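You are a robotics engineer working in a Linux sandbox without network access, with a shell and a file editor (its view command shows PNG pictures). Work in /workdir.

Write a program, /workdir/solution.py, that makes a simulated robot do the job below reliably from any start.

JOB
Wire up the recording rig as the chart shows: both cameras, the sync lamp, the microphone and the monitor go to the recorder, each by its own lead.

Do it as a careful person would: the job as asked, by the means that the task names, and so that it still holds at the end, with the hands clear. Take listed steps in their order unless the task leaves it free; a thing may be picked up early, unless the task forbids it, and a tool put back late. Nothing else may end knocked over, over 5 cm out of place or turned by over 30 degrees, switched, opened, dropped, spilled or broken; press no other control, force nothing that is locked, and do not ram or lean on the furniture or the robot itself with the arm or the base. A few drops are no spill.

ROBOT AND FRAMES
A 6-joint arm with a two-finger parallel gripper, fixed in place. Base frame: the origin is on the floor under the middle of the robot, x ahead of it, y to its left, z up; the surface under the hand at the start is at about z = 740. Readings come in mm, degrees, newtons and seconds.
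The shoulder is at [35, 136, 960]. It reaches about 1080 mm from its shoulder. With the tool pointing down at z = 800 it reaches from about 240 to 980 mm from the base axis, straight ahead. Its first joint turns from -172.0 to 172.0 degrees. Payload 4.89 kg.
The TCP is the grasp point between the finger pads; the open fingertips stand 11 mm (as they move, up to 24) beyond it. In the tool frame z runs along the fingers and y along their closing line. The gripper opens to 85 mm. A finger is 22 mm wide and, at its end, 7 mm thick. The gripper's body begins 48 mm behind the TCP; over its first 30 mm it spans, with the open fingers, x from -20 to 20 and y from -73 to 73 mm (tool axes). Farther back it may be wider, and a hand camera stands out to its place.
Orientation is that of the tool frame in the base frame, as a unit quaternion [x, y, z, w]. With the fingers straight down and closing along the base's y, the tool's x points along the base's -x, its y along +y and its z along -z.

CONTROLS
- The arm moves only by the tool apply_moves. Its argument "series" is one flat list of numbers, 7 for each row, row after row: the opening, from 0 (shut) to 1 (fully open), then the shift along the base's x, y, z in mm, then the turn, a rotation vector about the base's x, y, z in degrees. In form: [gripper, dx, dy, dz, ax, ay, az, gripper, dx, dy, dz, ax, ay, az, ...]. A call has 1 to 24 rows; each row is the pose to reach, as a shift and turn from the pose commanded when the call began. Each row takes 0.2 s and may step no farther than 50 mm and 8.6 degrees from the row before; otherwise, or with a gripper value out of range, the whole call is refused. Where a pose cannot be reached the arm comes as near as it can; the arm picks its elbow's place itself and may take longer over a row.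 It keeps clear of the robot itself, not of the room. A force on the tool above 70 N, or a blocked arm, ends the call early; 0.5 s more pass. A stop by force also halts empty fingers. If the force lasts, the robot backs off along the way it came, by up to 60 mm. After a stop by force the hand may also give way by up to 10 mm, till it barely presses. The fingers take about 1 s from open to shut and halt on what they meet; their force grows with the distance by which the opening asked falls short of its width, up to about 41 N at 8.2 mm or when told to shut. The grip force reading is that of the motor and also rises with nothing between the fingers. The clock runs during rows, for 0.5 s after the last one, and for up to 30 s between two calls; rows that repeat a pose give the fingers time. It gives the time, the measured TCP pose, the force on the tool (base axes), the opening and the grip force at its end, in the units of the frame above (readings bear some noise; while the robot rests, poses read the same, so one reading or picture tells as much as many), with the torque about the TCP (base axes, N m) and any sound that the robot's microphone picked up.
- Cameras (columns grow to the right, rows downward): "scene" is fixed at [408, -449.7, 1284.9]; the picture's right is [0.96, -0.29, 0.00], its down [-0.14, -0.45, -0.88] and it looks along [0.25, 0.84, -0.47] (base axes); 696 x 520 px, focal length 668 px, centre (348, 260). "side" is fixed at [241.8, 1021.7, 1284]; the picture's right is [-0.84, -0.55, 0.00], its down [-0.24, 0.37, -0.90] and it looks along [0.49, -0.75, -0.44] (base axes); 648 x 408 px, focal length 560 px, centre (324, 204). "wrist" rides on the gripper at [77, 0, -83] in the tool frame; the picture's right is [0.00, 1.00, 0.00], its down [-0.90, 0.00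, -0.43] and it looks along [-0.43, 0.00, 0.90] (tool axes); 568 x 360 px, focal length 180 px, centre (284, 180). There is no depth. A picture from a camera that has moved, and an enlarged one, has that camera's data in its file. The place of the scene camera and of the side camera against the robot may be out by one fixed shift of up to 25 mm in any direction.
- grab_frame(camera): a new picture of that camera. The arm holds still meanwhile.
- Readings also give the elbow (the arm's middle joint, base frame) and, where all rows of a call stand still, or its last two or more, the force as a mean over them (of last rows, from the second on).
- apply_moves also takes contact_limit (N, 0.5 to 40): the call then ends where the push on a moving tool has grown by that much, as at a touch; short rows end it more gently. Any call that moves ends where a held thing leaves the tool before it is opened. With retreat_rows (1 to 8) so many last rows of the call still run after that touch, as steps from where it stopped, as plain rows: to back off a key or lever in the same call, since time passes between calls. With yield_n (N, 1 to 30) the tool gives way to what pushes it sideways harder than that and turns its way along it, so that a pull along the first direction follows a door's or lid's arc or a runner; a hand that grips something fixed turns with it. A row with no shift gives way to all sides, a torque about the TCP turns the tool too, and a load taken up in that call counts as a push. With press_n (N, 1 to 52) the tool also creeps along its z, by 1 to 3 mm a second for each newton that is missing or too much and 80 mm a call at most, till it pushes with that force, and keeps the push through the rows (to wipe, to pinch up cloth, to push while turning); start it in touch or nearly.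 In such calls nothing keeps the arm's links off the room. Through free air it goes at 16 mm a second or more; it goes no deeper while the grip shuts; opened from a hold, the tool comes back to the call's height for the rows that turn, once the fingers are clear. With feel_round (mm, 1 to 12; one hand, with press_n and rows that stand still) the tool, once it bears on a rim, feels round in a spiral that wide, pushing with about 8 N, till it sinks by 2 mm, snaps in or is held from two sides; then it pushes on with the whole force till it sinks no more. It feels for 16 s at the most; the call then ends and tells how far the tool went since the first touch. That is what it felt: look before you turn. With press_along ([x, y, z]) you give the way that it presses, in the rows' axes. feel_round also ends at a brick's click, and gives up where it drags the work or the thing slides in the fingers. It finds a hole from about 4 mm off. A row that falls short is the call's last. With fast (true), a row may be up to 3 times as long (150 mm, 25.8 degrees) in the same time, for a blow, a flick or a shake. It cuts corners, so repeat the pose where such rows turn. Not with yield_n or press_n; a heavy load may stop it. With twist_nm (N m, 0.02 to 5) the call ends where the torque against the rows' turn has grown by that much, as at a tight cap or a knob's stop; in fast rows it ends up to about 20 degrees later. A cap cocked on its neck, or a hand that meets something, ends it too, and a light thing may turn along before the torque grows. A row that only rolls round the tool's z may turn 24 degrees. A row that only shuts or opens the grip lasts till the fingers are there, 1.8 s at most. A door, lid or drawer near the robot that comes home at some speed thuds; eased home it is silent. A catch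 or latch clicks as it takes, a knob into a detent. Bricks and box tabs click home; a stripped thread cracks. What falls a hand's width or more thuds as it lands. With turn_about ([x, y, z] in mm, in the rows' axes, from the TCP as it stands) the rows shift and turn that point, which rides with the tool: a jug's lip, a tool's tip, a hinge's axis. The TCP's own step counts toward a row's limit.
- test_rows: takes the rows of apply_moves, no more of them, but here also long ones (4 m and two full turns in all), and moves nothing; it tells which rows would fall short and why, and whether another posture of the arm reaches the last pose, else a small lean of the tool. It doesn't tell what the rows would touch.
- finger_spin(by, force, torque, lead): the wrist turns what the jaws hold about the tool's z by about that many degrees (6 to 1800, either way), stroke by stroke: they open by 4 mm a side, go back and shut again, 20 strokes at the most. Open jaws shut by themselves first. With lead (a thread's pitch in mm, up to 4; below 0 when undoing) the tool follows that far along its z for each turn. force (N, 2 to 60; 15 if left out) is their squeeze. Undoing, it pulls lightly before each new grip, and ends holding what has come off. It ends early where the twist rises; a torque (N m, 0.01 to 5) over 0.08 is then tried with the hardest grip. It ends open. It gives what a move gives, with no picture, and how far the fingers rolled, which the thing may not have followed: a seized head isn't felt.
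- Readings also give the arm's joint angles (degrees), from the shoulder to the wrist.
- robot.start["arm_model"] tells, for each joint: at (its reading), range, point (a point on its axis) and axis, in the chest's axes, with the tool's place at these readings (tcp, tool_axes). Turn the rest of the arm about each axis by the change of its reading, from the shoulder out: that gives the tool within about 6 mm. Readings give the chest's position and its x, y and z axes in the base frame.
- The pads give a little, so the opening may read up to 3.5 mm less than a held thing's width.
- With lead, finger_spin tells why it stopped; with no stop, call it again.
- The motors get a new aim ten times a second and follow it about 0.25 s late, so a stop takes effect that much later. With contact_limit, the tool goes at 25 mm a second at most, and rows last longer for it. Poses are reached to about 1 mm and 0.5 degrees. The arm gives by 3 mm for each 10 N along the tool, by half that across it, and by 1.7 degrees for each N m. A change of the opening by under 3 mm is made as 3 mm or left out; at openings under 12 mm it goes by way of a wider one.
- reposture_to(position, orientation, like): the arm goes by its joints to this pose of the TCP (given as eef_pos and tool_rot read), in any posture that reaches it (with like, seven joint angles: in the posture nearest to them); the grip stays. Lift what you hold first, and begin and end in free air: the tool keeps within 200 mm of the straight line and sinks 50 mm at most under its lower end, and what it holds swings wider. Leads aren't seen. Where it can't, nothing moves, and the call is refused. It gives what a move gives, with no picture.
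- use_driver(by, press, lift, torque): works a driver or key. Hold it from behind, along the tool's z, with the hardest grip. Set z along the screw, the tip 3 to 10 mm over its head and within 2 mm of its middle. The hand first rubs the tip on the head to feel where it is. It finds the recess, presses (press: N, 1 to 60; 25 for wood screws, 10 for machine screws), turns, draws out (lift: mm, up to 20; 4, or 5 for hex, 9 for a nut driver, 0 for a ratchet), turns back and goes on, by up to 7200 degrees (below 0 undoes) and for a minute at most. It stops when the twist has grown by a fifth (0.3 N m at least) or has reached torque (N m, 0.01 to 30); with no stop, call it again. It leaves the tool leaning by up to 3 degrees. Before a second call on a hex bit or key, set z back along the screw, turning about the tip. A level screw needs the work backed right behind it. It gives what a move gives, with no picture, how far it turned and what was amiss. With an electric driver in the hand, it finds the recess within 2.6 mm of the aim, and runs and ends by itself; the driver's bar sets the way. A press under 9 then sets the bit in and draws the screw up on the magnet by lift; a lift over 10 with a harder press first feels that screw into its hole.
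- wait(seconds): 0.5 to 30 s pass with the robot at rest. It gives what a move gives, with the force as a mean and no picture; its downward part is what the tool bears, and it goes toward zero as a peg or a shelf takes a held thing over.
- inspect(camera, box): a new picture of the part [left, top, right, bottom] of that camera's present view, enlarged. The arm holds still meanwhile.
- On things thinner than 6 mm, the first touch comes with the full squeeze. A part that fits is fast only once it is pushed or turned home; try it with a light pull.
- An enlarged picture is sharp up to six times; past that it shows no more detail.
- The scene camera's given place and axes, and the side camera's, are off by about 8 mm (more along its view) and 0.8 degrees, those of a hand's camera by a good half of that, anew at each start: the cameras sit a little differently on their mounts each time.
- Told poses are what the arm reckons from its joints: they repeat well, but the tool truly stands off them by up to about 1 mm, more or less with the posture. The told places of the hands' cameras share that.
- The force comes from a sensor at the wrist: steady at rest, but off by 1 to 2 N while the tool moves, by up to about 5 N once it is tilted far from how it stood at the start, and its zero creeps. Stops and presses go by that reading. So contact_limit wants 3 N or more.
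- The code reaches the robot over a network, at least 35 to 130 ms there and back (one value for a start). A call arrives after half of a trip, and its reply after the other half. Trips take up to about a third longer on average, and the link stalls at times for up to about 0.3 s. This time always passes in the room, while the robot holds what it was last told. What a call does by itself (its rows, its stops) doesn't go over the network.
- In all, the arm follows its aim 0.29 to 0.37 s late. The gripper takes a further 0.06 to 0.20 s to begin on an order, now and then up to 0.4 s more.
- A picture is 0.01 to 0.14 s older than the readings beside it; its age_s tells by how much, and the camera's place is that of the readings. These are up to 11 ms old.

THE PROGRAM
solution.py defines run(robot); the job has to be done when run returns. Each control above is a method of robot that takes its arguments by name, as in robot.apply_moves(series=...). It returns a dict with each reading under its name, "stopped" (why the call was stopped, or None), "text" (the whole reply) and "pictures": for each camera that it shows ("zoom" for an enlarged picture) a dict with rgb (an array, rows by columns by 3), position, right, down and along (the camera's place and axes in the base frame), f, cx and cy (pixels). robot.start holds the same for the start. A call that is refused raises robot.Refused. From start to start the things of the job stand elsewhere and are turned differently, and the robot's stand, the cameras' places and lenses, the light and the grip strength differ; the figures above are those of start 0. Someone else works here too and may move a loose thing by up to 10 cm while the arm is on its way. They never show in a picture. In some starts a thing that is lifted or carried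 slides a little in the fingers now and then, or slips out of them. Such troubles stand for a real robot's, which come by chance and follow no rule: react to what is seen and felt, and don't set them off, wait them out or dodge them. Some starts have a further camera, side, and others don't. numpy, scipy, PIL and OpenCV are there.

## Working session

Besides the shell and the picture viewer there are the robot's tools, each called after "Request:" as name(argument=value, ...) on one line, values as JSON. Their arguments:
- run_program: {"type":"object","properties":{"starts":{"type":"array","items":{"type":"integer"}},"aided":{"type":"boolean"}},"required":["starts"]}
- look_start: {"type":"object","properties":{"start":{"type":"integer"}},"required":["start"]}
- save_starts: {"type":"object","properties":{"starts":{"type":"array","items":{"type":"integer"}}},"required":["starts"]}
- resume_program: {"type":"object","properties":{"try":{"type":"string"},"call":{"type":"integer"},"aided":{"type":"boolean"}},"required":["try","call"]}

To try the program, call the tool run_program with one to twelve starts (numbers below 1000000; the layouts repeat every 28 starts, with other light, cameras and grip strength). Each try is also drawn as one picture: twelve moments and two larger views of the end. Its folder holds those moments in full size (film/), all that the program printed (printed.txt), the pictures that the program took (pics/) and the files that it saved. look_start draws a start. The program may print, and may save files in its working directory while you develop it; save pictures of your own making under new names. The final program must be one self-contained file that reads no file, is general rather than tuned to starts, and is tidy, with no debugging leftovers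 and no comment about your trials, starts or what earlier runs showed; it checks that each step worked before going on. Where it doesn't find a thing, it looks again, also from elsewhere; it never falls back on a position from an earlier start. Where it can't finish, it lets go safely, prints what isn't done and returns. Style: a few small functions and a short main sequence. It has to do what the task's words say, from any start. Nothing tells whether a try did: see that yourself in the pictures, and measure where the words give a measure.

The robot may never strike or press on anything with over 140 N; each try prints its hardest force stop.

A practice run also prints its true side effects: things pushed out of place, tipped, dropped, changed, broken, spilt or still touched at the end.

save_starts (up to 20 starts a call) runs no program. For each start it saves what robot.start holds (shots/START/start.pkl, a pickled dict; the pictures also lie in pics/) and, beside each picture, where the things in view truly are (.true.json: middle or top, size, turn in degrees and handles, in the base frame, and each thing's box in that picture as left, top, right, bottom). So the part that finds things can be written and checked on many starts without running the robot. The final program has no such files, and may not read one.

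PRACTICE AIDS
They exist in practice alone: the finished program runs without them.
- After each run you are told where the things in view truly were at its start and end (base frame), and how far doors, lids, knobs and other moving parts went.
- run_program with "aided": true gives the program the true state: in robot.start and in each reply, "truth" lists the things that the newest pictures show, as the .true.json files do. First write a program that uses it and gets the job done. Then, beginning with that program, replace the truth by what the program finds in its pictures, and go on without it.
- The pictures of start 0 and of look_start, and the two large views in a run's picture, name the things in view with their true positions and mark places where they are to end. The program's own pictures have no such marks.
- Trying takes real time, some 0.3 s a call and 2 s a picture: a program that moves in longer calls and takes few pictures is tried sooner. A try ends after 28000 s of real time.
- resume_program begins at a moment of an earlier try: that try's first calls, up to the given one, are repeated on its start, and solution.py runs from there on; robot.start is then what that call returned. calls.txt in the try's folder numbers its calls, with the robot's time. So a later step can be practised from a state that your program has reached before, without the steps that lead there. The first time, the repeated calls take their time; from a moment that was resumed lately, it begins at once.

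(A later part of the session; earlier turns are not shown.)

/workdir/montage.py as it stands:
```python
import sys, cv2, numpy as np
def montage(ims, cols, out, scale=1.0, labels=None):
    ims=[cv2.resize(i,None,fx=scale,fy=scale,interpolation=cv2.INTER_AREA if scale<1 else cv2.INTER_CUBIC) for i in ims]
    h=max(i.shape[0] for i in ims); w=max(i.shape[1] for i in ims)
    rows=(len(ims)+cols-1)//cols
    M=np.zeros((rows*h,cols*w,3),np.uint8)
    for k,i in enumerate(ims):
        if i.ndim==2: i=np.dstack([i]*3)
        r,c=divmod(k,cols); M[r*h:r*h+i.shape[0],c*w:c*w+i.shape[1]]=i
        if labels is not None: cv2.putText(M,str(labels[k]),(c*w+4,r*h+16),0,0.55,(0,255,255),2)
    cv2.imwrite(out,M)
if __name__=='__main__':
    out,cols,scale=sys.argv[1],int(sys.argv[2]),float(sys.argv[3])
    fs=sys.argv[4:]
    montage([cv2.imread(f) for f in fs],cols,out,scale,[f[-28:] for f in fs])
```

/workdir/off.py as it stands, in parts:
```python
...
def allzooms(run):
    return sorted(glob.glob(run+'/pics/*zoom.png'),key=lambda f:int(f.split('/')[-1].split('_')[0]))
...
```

Request:
run_program(starts=[171,172,175,176,178,181,184,189,191,192,194,195])

```text
start 171: the program ran to its end; ended at 1847 s after 866 calls; force stops 0; side effects: none; picture: runs/034_start171/film.png
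truly, at the start (base frame, mm): blue lead middle [681.0, 110.0, 744.0]; blue plug middle [645.0, 250.0, 746.0], turned 6.0 degrees; blue plug middle [675.0, 260.0, 746.0], turned 4.0 degrees; orange lead middle [508.0, 627.0, 744.0]; orange plug middle [465.0, 484.0, 747.0], turned 171.0 degrees; orange plug middle [509.0, 482.0, 747.0], turned 175.0 degrees; red lead middle [618.0, 156.0, 743.0]; red plug middle [555.0, 293.0, 746.0], turned 16.0 degrees; red plug middle [595.0, 300.0, 746.0], turned 15.0 degrees; white lead middle [503.0, 519.0, 743.0]; white plug middle [500.0, 378.0, 746.0], turned -177.0 degrees; white plug middle [540.0, 372.0, 746.0], turned -171.0 degrees; yellow lead middle [710.0, 624.0, 743.0]; yellow plug middle [656.0, 491.0, 746.0], turned 156.0 degrees; yellow plug middle [692.0, 475.0, 746.0], turned 156.0 degrees
truly, at the end (base frame, mm): blue lead middle [610.0, 576.0, 757.0]; blue plug middle [737.0, 705.0, 782.0], turned -90.0 degrees; blue plug middle [737.0, 435.0, 782.0], turned -90.0 degrees; orange lead middle [604.0, 511.0, 755.0]; orange plug middle [735.0, 389.0, 782.0], turned -90.0 degrees; orange plug middle [735.0, 610.0, 782.0], turned -89.0 degrees; red lead middle [597.0, 436.0, 760.0]; red plug middle [737.0, 343.0, 782.0], turned 90.0 degrees; red plug middle [738.0, 520.0, 782.0], turned 90.0 degrees; white lead middle [631.0, 159.0, 772.0]; white plug middle [734.0, 251.0, 782.0], turned -90.0 degrees; white plug middle [735.0, 75.0, 782.0], turned 90.0 degrees; yellow lead middle [621.0, 69.0, 771.0]; yellow plug middle [736.0, 205.0, 782.0], turned -90.0 degrees; yellow plug middle [737.0, -65.0, 782.0], turned 90.0 degrees
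orange lead: something lies under the fingers
red lead: something lies under the fingers
All ten plugs are home.

start 172: the program ran to its end; ended at 1433 s after 678 calls; force stops 0; side effects: none; picture: runs/034_start172/film.png
truly, at the start (base frame, mm): blue lead middle [584.0, 96.0, 743.0]; blue plug middle [547.0, 240.0, 746.0], turned 7.0 degrees; blue plug middle [586.0, 245.0, 746.0], turned 7.0 degrees; orange lead middle [447.0, 488.0, 743.0]; orange plug middle [429.0, 356.0, 746.0], turned 158.0 degrees; orange plug middle [467.0, 341.0, 746.0], turned 158.0 degrees; red lead middle [513.0, 230.0, 743.0]; red plug middle [563.0, 360.0, 746.0], turned -14.0 degrees; red plug middle [602.0, 351.0, 746.0], turned -14.0 degrees; white lead middle [412.0, 574.0, 743.0]; white plug middle [408.0, 427.0, 746.0], turned -174.0 degrees; white plug middle [448.0, 432.0, 746.0], turned -174.0 degrees; yellow lead middle [613.0, 579.0, 743.0]; yellow plug middle [551.0, 457.0, 746.0], turned 142.0 degrees; yellow plug middle [582.0, 432.0, 746.0], turned 142.0 degrees
truly, at the end (base frame, mm): blue lead middle [524.0, 618.0, 756.0]; blue plug middle [637.0, 485.0, 782.0], turned -90.0 degrees; blue plug middle [637.0, 755.0, 782.0], turned -90.0 degrees; orange lead middle [507.0, 528.0, 754.0]; orange plug middle [635.0, 439.0, 781.0], turned -90.0 degrees; orange plug middle [635.0, 660.0, 781.0], turned -90.0 degrees; red lead middle [503.0, 486.0, 777.0]; red plug middle [638.0, 393.0, 782.0], turned 89.0 degrees; red plug middle [637.0, 570.0, 782.0], turned -90.0 degrees; white lead middle [497.0, 217.0, 757.0]; white plug middle [635.0, 125.0, 782.0], turned -90.0 degrees; white plug middle [635.0, 301.0, 782.0], turned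 -90.0 degrees; yellow lead middle [527.0, 125.0, 768.0]; yellow plug middle [637.0, 255.0, 782.0], turned -89.0 degrees; yellow plug middle [637.0, -16.0, 782.0], turned 92.0 degrees
All ten plugs are home.

start 175: the program ran to its end; ended at 1328 s after 621 calls; force stops 0; side effects: none; picture: runs/034_start175/film.png
truly, at the start (base frame, mm): blue lead middle [593.0, 165.0, 743.0]; blue plug middle [562.0, 305.0, 746.0], turned 14.0 degrees; blue plug middle [601.0, 315.0, 746.0], turned 14.0 degrees; orange lead middle [390.0, 534.0, 743.0]; orange plug middle [416.0, 390.0, 746.0], turned -162.0 degrees; orange plug middle [454.0, 403.0, 746.0], turned -162.0 degrees; red lead middle [520.0, 270.0, 743.0]; red plug middle [547.0, 385.0, 746.0], turned 20.0 degrees; red plug middle [585.0, 399.0, 746.0], turned 20.0 degrees; white lead middle [391.0, 673.0, 743.0]; white plug middle [448.0, 538.0, 746.0], turned -149.0 degrees; white plug middle [482.0, 558.0, 746.0], turned -149.0 degrees; yellow lead middle [512.0, 674.0, 743.0]; yellow plug middle [566.0, 536.0, 746.0], turned -151.0 degrees; yellow plug middle [601.0, 556.0, 746.0], turned -151.0 degrees
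truly, at the end (base frame, mm): blue lead middle [510.0, 677.0, 757.0]; blue plug middle [637.0, 805.0, 782.0], turned -90.0 degrees; blue plug middle [637.0, 535.0, 782.0], turned -90.0 degrees; orange lead middle [502.0, 601.0, 756.0]; orange plug middle [635.0, 489.0, 782.0], turned -90.0 degrees; orange plug middle [636.0, 710.0, 782.0], turned -90.0 degrees; red lead middle [543.0, 596.0, 761.0]; red plug middle [637.0, 443.0, 782.0], turned -90.0 degrees; red plug middle [637.0, 620.0, 782.0], turned -90.0 degrees; white lead middle [537.0, 259.0, 767.0]; white plug middle [635.0, 351.0, 782.0], turned -90.0 degrees; white plug middle [635.0, 175.0, 782.0], turned 90.0 degrees; yellow lead middle [546.0, 177.0, 776.0]; yellow plug middle [637.0, 305.0, 782.0], turned -90.0 degrees; yellow plug middle [637.0, 35.0, 782.0], turned 91.0 degrees
All ten plugs are home.

start 176: the program ran to its end; ended at 1496 s after 694 calls; force stops 0; side effects: none; picture: runs/034_start176/film.png
truly, at the start (base frame, mm): blue lead middle [671.0, 69.0, 743.0]; blue plug middle [677.0, 218.0, 746.0], turned -10.0 degrees; blue plug middle [716.0, 211.0, 746.0], turned -10.0 degrees; orange lead middle [620.0, 447.0, 747.0]; orange plug middle [571.0, 311.0, 746.0], turned 172.0 degrees; orange plug middle [611.0, 305.0, 746.0], turned 172.0 degrees; red lead middle [571.0, -18.0, 743.0]; red plug middle [642.0, 114.0, 746.0], turned -36.0 degrees; red plug middle [674.0, 89.0, 747.0], turned -37.0 degrees; white lead middle [586.0, 529.0, 743.0]; white plug middle [592.0, 383.0, 746.0], turned -170.0 degrees; white plug middle [631.0, 390.0, 746.0], turned -170.0 degrees; yellow lead middle [756.0, 493.0, 743.0]; yellow plug middle [730.0,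 347.0, 746.0], turned 178.0 degrees; yellow plug middle [770.0, 346.0, 746.0], turned 178.0 degrees
truly, at the end (base frame, mm): blue lead middle [660.0, 525.0, 755.0]; blue plug middle [788.0, 655.0, 782.0], turned -90.0 degrees; blue plug middle [787.0, 385.0, 782.0], turned -90.0 degrees; orange lead middle [682.0, 419.0, 765.0]; orange plug middle [785.0, 560.0, 782.0], turned -90.0 degrees; orange plug middle [785.0, 339.0, 782.0], turned -87.0 degrees; red lead middle [648.0, 388.0, 758.0]; red plug middle [788.0, 470.0, 782.0], turned -90.0 degrees; red plug middle [788.0, 293.0, 782.0], turned -90.0 degrees; white lead middle [647.0, 111.0, 757.0]; white plug middle [785.0, 25.0, 782.0], turned -90.0 degrees; white plug middle [785.0, 201.0, 782.0], turned -90.0 degrees; yellow lead middle [667.0, 18.0, 768.0]; yellow plug middle [786.0, 155.0, 782.0], turned -90.0 degrees; yellow plug middle [787.0, -115.0, 781.0], turned 89.0 degrees
All ten plugs are home.

start 178: the program ran to its end; ended at 1642 s after 791 calls; force stops 0; side effects: none; picture: runs/034_start178/film.png
truly, at the start (base frame, mm): blue lead middle [572.0, 215.0, 744.0]; blue plug middle [612.0, 350.0, 746.0], turned -29.0 degrees; blue plug middle [652.0, 347.0, 746.0], turned -21.0 degrees; orange lead middle [455.0, 523.0, 743.0]; orange plug middle [430.0, 379.0, 746.0], turned 178.0 degrees; orange plug middle [470.0, 377.0, 746.0], turned 178.0 degrees; red lead middle [620.0, 208.0, 744.0]; red plug middle [522.0, 324.0, 746.0], turned 27.0 degrees; red plug middle [557.0, 339.0, 747.0], turned 36.0 degrees; white lead middle [541.0, 575.0, 743.0]; white plug middle [570.0, 448.0, 746.0], turned 177.0 degrees; white plug middle [609.0, 446.0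, 746.0], turned 177.0 degrees; yellow lead middle [640.0, 672.0, 743.0]; yellow plug middle [582.0, 536.0, 746.0], turned 165.0 degrees; yellow plug middle [620.0, 525.0, 746.0], turned 165.0 degrees
truly, at the end (base frame, mm): blue lead middle [568.0, 670.0, 765.0]; blue plug middle [686.0, 535.0, 782.0], turned 90.0 degrees; blue plug middle [687.0, 804.0, 782.0], turned -87.0 degrees; orange lead middle [584.0, 581.0, 756.0]; orange plug middle [686.0, 710.0, 782.0], turned -90.0 degrees; orange plug middle [685.0, 489.0, 782.0], turned -90.0 degrees; red lead middle [549.0, 545.0, 760.0]; red plug middle [688.0, 620.0, 782.0], turned -90.0 degrees; red plug middle [687.0, 443.0, 782.0], turned -90.0 degrees; white lead middle [558.0, 234.0, 757.0]; white plug middle [685.0, 175.0, 782.0], turned -90.0 degrees; white plug middle [685.0, 351.0, 782.0], turned -90.0 degrees; yellow lead middle [558.0, 169.0, 758.0]; yellow plug middle [687.0, 35.0, 782.0], turned -90.0 degrees; yellow plug middle [687.0, 305.0, 781.0], turned -89.0 degrees
blue lead: something lies under the fingers
blue lead: something lies under the fingers
white lead: the plug does not lie where and as it seemed to
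All ten plugs are home.

start 181: the program ran to its end; ended at 1256 s after 622 calls; force stops 0; side effects: none; picture: runs/034_start181/film.png
truly, at the start (base frame, mm): blue lead middle [538.0, 166.0, 743.0]; blue plug middle [540.0, 314.0, 746.0], turned -8.0 degrees; blue plug middle [580.0, 308.0, 746.0], turned -8.0 degrees; orange lead middle [333.0, 658.0, 727.0]; orange plug middle [364.0, 518.0, 746.0], turned -155.0 degrees; orange plug middle [401.0, 534.0, 746.0], turned -156.0 degrees; red lead middle [428.0, 200.0, 743.0]; red plug middle [424.0, 349.0, 746.0], turned -6.0 degrees; red plug middle [464.0, 344.0, 746.0], turned -6.0 degrees; white lead middle [574.0, 532.0, 743.0]; white plug middle [547.0, 388.0, 746.0], turned 178.0 degrees; white plug middle [587.0, 387.0, 746.0], turned 177.0 degrees; yellow lead middle [574.0, 676.0, 743.0]; yellow plug middle [520.0, 531.0, 746.0], turned 169.0 degrees; yellow plug middle [565.0, 534.0, 746.0], turned 162.0 degrees
truly, at the end (base frame, mm): blue lead middle [519.0, 611.0, 773.0]; blue plug middle [637.0, 485.0, 782.0], turned 90.0 degrees; blue plug middle [637.0, 755.0, 782.0], turned -89.0 degrees; orange lead middle [503.0, 553.0, 756.0]; orange plug middle [635.0, 439.0, 782.0], turned -91.0 degrees; orange plug middle [635.0, 660.0, 782.0], turned -87.0 degrees; red lead middle [524.0, 447.0, 768.0]; red plug middle [638.0, 393.0, 782.0], turned -90.0 degrees; red plug middle [637.0, 570.0, 782.0], turned -90.0 degrees; white lead middle [497.0, 214.0, 756.0]; white plug middle [634.0, 125.0, 782.0], turned -90.0 degrees; white plug middle [635.0, 301.0, 782.0], turned -89.0 degrees; yellow lead middle [528.0, 120.0, 775.0]; yellow plug middle [637.0,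 255.0, 782.0], turned -90.0 degrees; yellow plug middle [637.0, -15.0, 782.0], turned 90.0 degrees
All ten plugs are home.

start 184: the program ran to its end; ended at 1449 s after 674 calls; force stops 0; side effects: none; picture: runs/034_start184/film.png
truly, at the start (base frame, mm): blue lead middle [543.0, 191.0, 744.0]; blue plug middle [576.0, 336.0, 747.0], turned -19.0 degrees; blue plug middle [612.0, 322.0, 746.0], turned -19.0 degrees; orange lead middle [538.0, 600.0, 746.0]; orange plug middle [514.0, 456.0, 746.0], turned -179.0 degrees; orange plug middle [554.0, 457.0, 746.0], turned -179.0 degrees; red lead middle [510.0, 313.0, 743.0]; red plug middle [432.0, 439.0, 746.0], turned 24.0 degrees; red plug middle [468.0, 456.0, 746.0], turned 24.0 degrees; white lead middle [445.0, 718.0, 743.0]; white plug middle [459.0, 572.0, 746.0], turned -167.0 degrees; white plug middle [498.0, 581.0, 746.0], turned -167.0 degrees; yellow lead middle [579.0, 728.0, 743.0]; yellow plug middle [548.0, 591.0, 746.0], turned 160.0 degrees; yellow plug middle [586.0, 577.0, 746.0], turned 160.0 degrees
truly, at the end (base frame, mm): blue lead middle [508.0, 720.0, 759.0]; blue plug middle [637.0, 854.0, 782.0], turned -89.0 degrees; blue plug middle [637.0, 585.0, 782.0], turned -90.0 degrees; orange lead middle [539.0, 626.0, 756.0]; orange plug middle [636.0, 760.0, 782.0], turned -90.0 degrees; orange plug middle [635.0, 539.0, 783.0], turned -91.0 degrees; red lead middle [502.0, 580.0, 768.0]; red plug middle [638.0, 493.0, 782.0], turned 90.0 degrees; red plug middle [638.0, 670.0, 782.0], turned -90.0 degrees; white lead middle [498.0, 305.0, 757.0]; white plug middle [635.0, 225.0, 782.0], turned -90.0 degrees; white plug middle [635.0, 401.0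, 782.0], turned -89.0 degrees; yellow lead middle [521.0, 222.0, 769.0]; yellow plug middle [637.0, 355.0, 782.0], turned -89.0 degrees; yellow plug middle [637.0, 85.0, 782.0], turned 91.0 degrees
All ten plugs are home.

start 189: the program ran to its end; ended at 1578 s after 744 calls; force stops 0; side effects: none; picture: runs/034_start189/film.png
truly, at the start (base frame, mm): blue lead middle [662.0, 152.0, 743.0]; blue plug middle [642.0, 301.0, 746.0], turned -7.0 degrees; blue plug middle [682.0, 296.0, 746.0], turned -7.0 degrees; orange lead middle [503.0, 442.0, 743.0]; orange plug middle [527.0, 298.0, 746.0], turned -162.0 degrees; orange plug middle [566.0, 310.0, 746.0], turned -165.0 degrees; red lead middle [616.0, -1.0, 743.0]; red plug middle [575.0, 143.0, 746.0], turned 8.0 degrees; red plug middle [615.0, 148.0, 746.0], turned 8.0 degrees; white lead middle [537.0, 548.0, 743.0]; white plug middle [517.0, 403.0, 747.0], turned 178.0 degrees; white plug middle [557.0, 403.0, 746.0], turned -179.0 degrees; yellow lead middle [626.0, 637.0, 743.0]; yellow plug middle [667.0, 494.0, 746.0], turned -156.0 degrees; yellow plug middle [703.0, 510.0, 746.0], turned -156.0 degrees
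truly, at the end (base frame, mm): blue lead middle [631.0, 569.0, 763.0]; blue plug middle [737.0, 435.0, 782.0], turned -90.0 degrees; blue plug middle [737.0, 705.0, 782.0], turned -90.0 degrees; orange lead middle [612.0, 482.0, 764.0]; orange plug middle [735.0, 610.0, 782.0], turned -90.0 degrees; orange plug middle [736.0, 389.0, 782.0], turned 85.0 degrees; red lead middle [598.0, 445.0, 759.0]; red plug middle [737.0, 520.0, 782.0], turned -90.0 degrees; red plug middle [738.0, 343.0, 782.0], turned -90.0 degrees; white lead middle [597.0, 166.0, 758.0]; white plug middle [735.0, 75.0, 782.0], turned -90.0 degrees; white plug middle [735.0, 251.0, 782.0], turned -89.0 degrees; yellow lead middle [609.0, 71.0, 758.0]; yellow plug middle [737.0, -65.0, 782.0], turned -89.0 degrees; yellow plug middle [737.0, 205.0, 782.0], turned -90.0 degrees
orange lead: something lies under the fingers
All ten plugs are home.

start 191: the program ran to its end; ended at 1443 s after 649 calls; force stops 0; side effects: none; picture: runs/034_start191/film.png
truly, at the start (base frame, mm): blue lead middle [672.0, 16.0, 743.0]; blue plug middle [713.0, 158.0, 746.0], turned -24.0 degrees; blue plug middle [750.0, 142.0, 746.0], turned -24.0 degrees; orange lead middle [713.0, 392.0, 743.0]; orange plug middle [638.0, 266.0, 746.0], turned 157.0 degrees; orange plug middle [675.0, 250.0, 746.0], turned 157.0 degrees; red lead middle [714.0, 110.0, 746.0]; red plug middle [724.0, 257.0, 746.0], turned -12.0 degrees; red plug middle [763.0, 248.0, 746.0], turned -12.0 degrees; white lead middle [607.0, 557.0, 743.0]; white plug middle [610.0, 410.0, 746.0], turned -171.0 degrees; white plug middle [649.0, 417.0, 746.0], turned -171.0 degrees; yellow lead middle [817.0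, 546.0, 767.0]; yellow plug middle [701.0, 468.0, 746.0], turned 142.0 degrees; yellow plug middle [733.0, 444.0, 746.0], turned 142.0 degrees
truly, at the end (base frame, mm): blue lead middle [659.0, 524.0, 756.0]; blue plug middle [787.0, 655.0, 782.0], turned -90.0 degrees; blue plug middle [787.0, 385.0, 782.0], turned -90.0 degrees; orange lead middle [699.0, 453.0, 759.0]; orange plug middle [785.0, 560.0, 782.0], turned -88.0 degrees; orange plug middle [786.0, 339.0, 782.0], turned 90.0 degrees; red lead middle [692.0, 348.0, 760.0]; red plug middle [787.0, 293.0, 782.0], turned -90.0 degrees; red plug middle [788.0, 470.0, 782.0], turned -90.0 degrees; white lead middle [694.0, 117.0, 759.0]; white plug middle [785.0, 201.0, 782.0], turned -90.0 degrees; white plug middle [785.0, 25.0, 782.0], turned 89.0 degrees; yellow lead middle [661.0, 16.0, 759.0]; yellow plug middle [787.0, 155.0, 782.0], turned -91.0 degrees; yellow plug middle [787.0, -115.0, 782.0], turned 89.0 degrees
All ten plugs are home.

start 192: the program ran to its end; ended at 1576 s after 722 calls; force stops 0; side effects: none; picture: runs/034_start192/film.png
truly, at the start (base frame, mm): blue lead middle [606.0, -20.0, 743.0]; blue plug middle [581.0, 122.0, 746.0], turned 11.0 degrees; blue plug middle [621.0, 129.0, 746.0], turned 11.0 degrees; orange lead middle [437.0, 424.0, 743.0]; orange plug middle [494.0, 288.0, 746.0], turned -154.0 degrees; orange plug middle [527.0, 311.0, 746.0], turned -150.0 degrees; red lead middle [418.0, 22.0, 743.0]; red plug middle [452.0, 167.0, 746.0], turned -21.0 degrees; red plug middle [490.0, 153.0, 746.0], turned -21.0 degrees; white lead middle [394.0, 462.0, 745.0]; white plug middle [396.0, 322.0, 746.0], turned -167.0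 degrees; white plug middle [423.0, 314.0, 746.0], turned -175.0 degrees; yellow lead middle [576.0, 556.0, 743.0]; yellow plug middle [537.0, 413.0, 746.0], turned 173.0 degrees; yellow plug middle [577.0, 408.0, 746.0], turned 173.0 degrees
truly, at the end (base frame, mm): blue lead middle [508.0, 527.0, 759.0]; blue plug middle [637.0, 655.0, 782.0], turned -90.0 degrees; blue plug middle [637.0, 385.0, 782.0], turned -90.0 degrees; orange lead middle [510.0, 443.0, 770.0]; orange plug middle [636.0, 560.0, 782.0], turned -90.0 degrees; orange plug middle [636.0, 339.0, 782.0], turned 90.0 degrees; red lead middle [521.0, 343.0, 774.0]; red plug middle [638.0, 293.0, 782.0], turned -90.0 degrees; red plug middle [637.0, 470.0, 782.0], turned -90.0 degrees; white lead middle [540.0, 123.0, 763.0]; white plug middle [635.0, 201.0, 782.0], turned -91.0 degrees; white plug middle [635.0, 25.0, 782.0], turned 88.0 degrees; yellow lead middle [523.0, 20.0, 770.0]; yellow plug middle [637.0, 155.0, 782.0], turned -90.0 degrees; yellow plug middle [637.0, -115.0, 782.0], turned 89.0 degrees
white lead: something lies under the fingers
white lead: something lies under the fingers
All ten plugs are home.

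start 194: the program ran to its end; ended at 1304 s after 626 calls; force stops 0; side effects: none; picture: runs/034_start194/film.png
truly, at the start (base frame, mm): blue lead middle [556.0, 117.0, 744.0]; blue plug middle [565.0, 259.0, 747.0], turned -13.0 degrees; blue plug middle [601.0, 263.0, 746.0], turned -5.0 degrees; orange lead middle [474.0, 537.0, 743.0]; orange plug middle [484.0, 391.0, 746.0], turned -168.0 degrees; orange plug middle [523.0, 399.0, 746.0], turned -168.0 degrees; red lead middle [532.0, 120.0, 744.0]; red plug middle [477.0, 260.0, 746.0], turned 11.0 degrees; red plug middle [515.0, 267.0, 746.0], turned 11.0 degrees; white lead middle [382.0, 614.0, 743.0]; white plug middle [408.0, 470.0, 746.0], turned -162.0 degrees; white plug middle [446.0, 483.0, 746.0], turned -162.0 degrees; yellow lead middle [588.0, 575.0, 743.0]; yellow plug middle [576.0, 427.0, 746.0], turned -177.0 degrees; yellow plug middle [616.0, 429.0, 746.0], turned -177.0 degrees
truly, at the end (base frame, mm): blue lead middle [512.0, 662.0, 764.0]; blue plug middle [637.0, 535.0, 782.0], turned 90.0 degrees; blue plug middle [637.0, 805.0, 782.0], turned -90.0 degrees; orange lead middle [501.0, 604.0, 757.0]; orange plug middle [635.0, 489.0, 782.0], turned -90.0 degrees; orange plug middle [635.0, 710.0, 781.0], turned -90.0 degrees; red lead middle [528.0, 550.0, 779.0]; red plug middle [638.0, 443.0, 782.0], turned 90.0 degrees; red plug middle [638.0, 620.0, 782.0], turned -90.0 degrees; white lead middle [498.0, 257.0, 755.0]; white plug middle [634.0, 175.0, 782.0], turned -90.0 degrees; white plug middle [635.0, 351.0, 782.0], turned -89.0 degrees; yellow lead middle [522.0, 172.0, 769.0]; yellow plug middle [636.0, 305.0, 781.0], turned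 -91.0 degrees; yellow plug middle [637.0, 35.0, 782.0], turned 90.0 degrees
All ten plugs are home.

start 195: the program ran to its end; ended at 1411 s after 657 calls; force stops 0; side effects: none; picture: runs/034_start195/film.png
truly, at the start (base frame, mm): blue lead middle [605.0, 79.0, 743.0]; blue plug middle [576.0, 221.0, 746.0], turned 13.0 degrees; blue plug middle [615.0, 229.0, 746.0], turned 13.0 degrees; orange lead middle [318.0, 562.0, 718.0]; orange plug middle [369.0, 429.0, 747.0], turned -143.0 degrees; orange plug middle [402.0, 454.0, 746.0], turned -144.0 degrees; red lead middle [395.0, 160.0, 743.0]; red plug middle [434.0, 304.0, 746.0], turned -23.0 degrees; red plug middle [471.0, 288.0, 746.0], turned -23.0 degrees; white lead middle [497.0, 444.0, 743.0]; white plug middle [558.0, 311.0, 746.0], turned -148.0 degrees; white plug middle [591.0, 332.0, 746.0], turned -148.0 degrees; yellow lead middle [620.0, 575.0, 743.0]; yellow plug middle [569.0, 446.0, 746.0], turned 149.0 degrees; yellow plug middle [603.0, 425.0, 746.0], turned 149.0 degrees
truly, at the end (base frame, mm): blue lead middle [524.0, 582.0, 757.0]; blue plug middle [637.0, 435.0, 782.0], turned -90.0 degrees; blue plug middle [637.0, 705.0, 782.0], turned -90.0 degrees; orange lead middle [501.0, 496.0, 763.0]; orange plug middle [636.0, 610.0, 782.0], turned -97.0 degrees; orange plug middle [636.0, 389.0, 782.0], turned -92.0 degrees; red lead middle [531.0, 453.0, 772.0]; red plug middle [637.0, 343.0, 782.0], turned 90.0 degrees; red plug middle [638.0, 520.0, 782.0], turned -90.0 degrees; white lead middle [497.0, 163.0, 757.0]; white plug middle [635.0, 75.0, 782.0], turned -90.0 degrees; white plug middle [635.0, 251.0, 782.0], turned -90.0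 degrees; yellow lead middle [526.0, 77.0, 770.0]; yellow plug middle [637.0, 205.0, 782.0], turned -90.0 degrees; yellow plug middle [637.0, -65.0, 782.0], turned 90.0 degrees
All ten plugs are home.
```

```bash
cd /workdir; cmp solution.py final_034.py && echo same; grep -n -E "open\(|import |log\(" solution.py; python3 - <<'E'
from off import *
ims=[]
for r in ('034_start189','034_start195'):
    ims+=[cv2.imread(f) for f in allzooms('runs/'+r)[-10:]]
montage(ims,5,'v.png',0.55)
E
```

```text
same
2:from collections import Counter, namedtuple
3:from contextlib import suppress
5:import cv2
6:import numpy as np
7:from scipy.optimize import least_squares
8:from scipy.spatial.transform import Rotation as Rot
297:    grey = cv2.GaussianBlur(np.log(view.rgb.mean(2).astype(np.float32) + 20), (0, 0), 0.8)
384:    hue = np.log(rgb[..., ::2] / rgb[..., 1:2])
543:        return (0.7 * like * np.clip((bright - 0.3) / 0.35, 0, 1) + np.log(1 + 2 * bright)).astype(np.float32)
```

View /workdir/v.png

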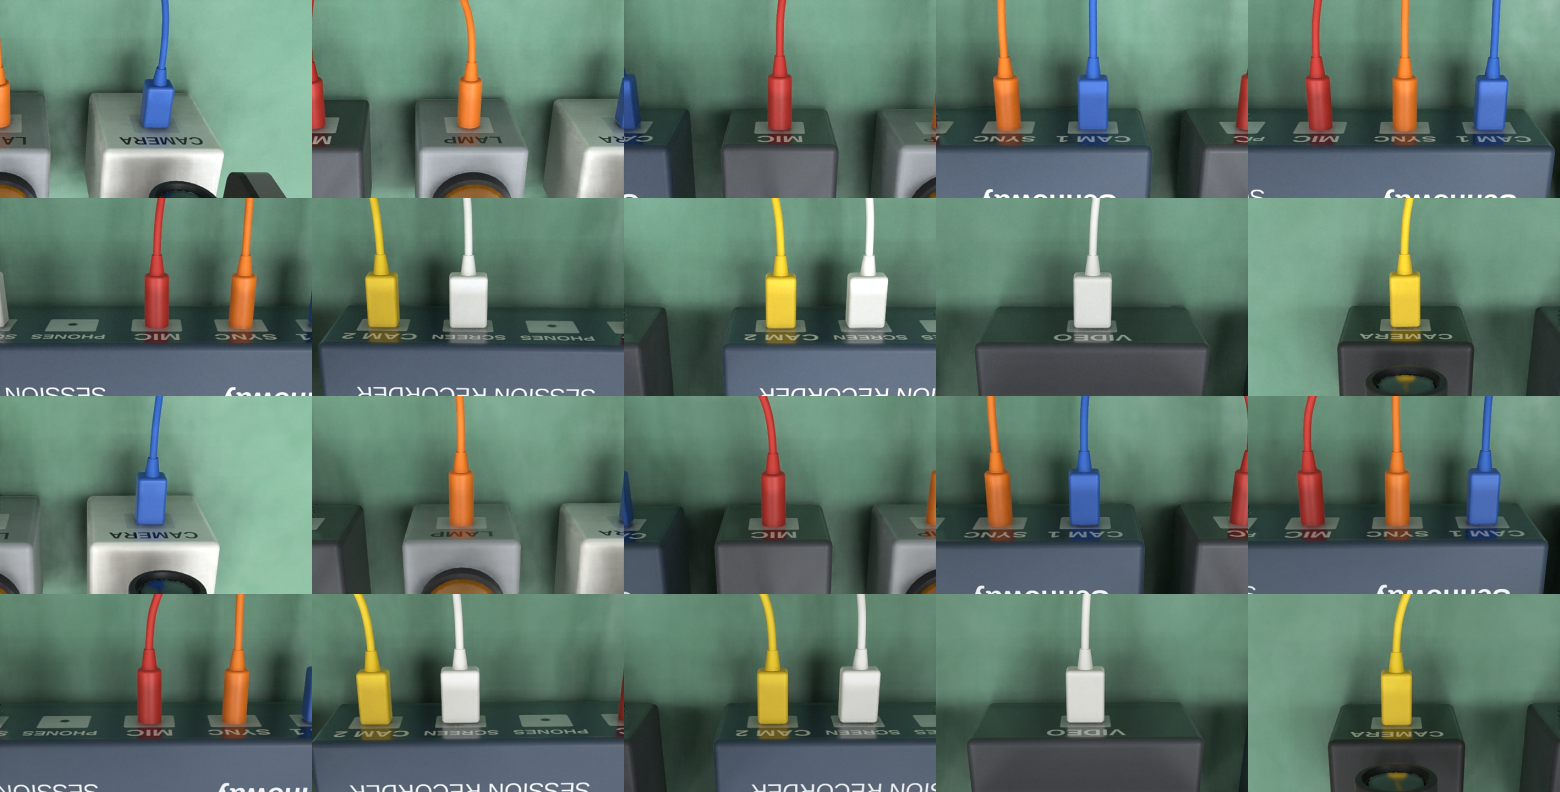

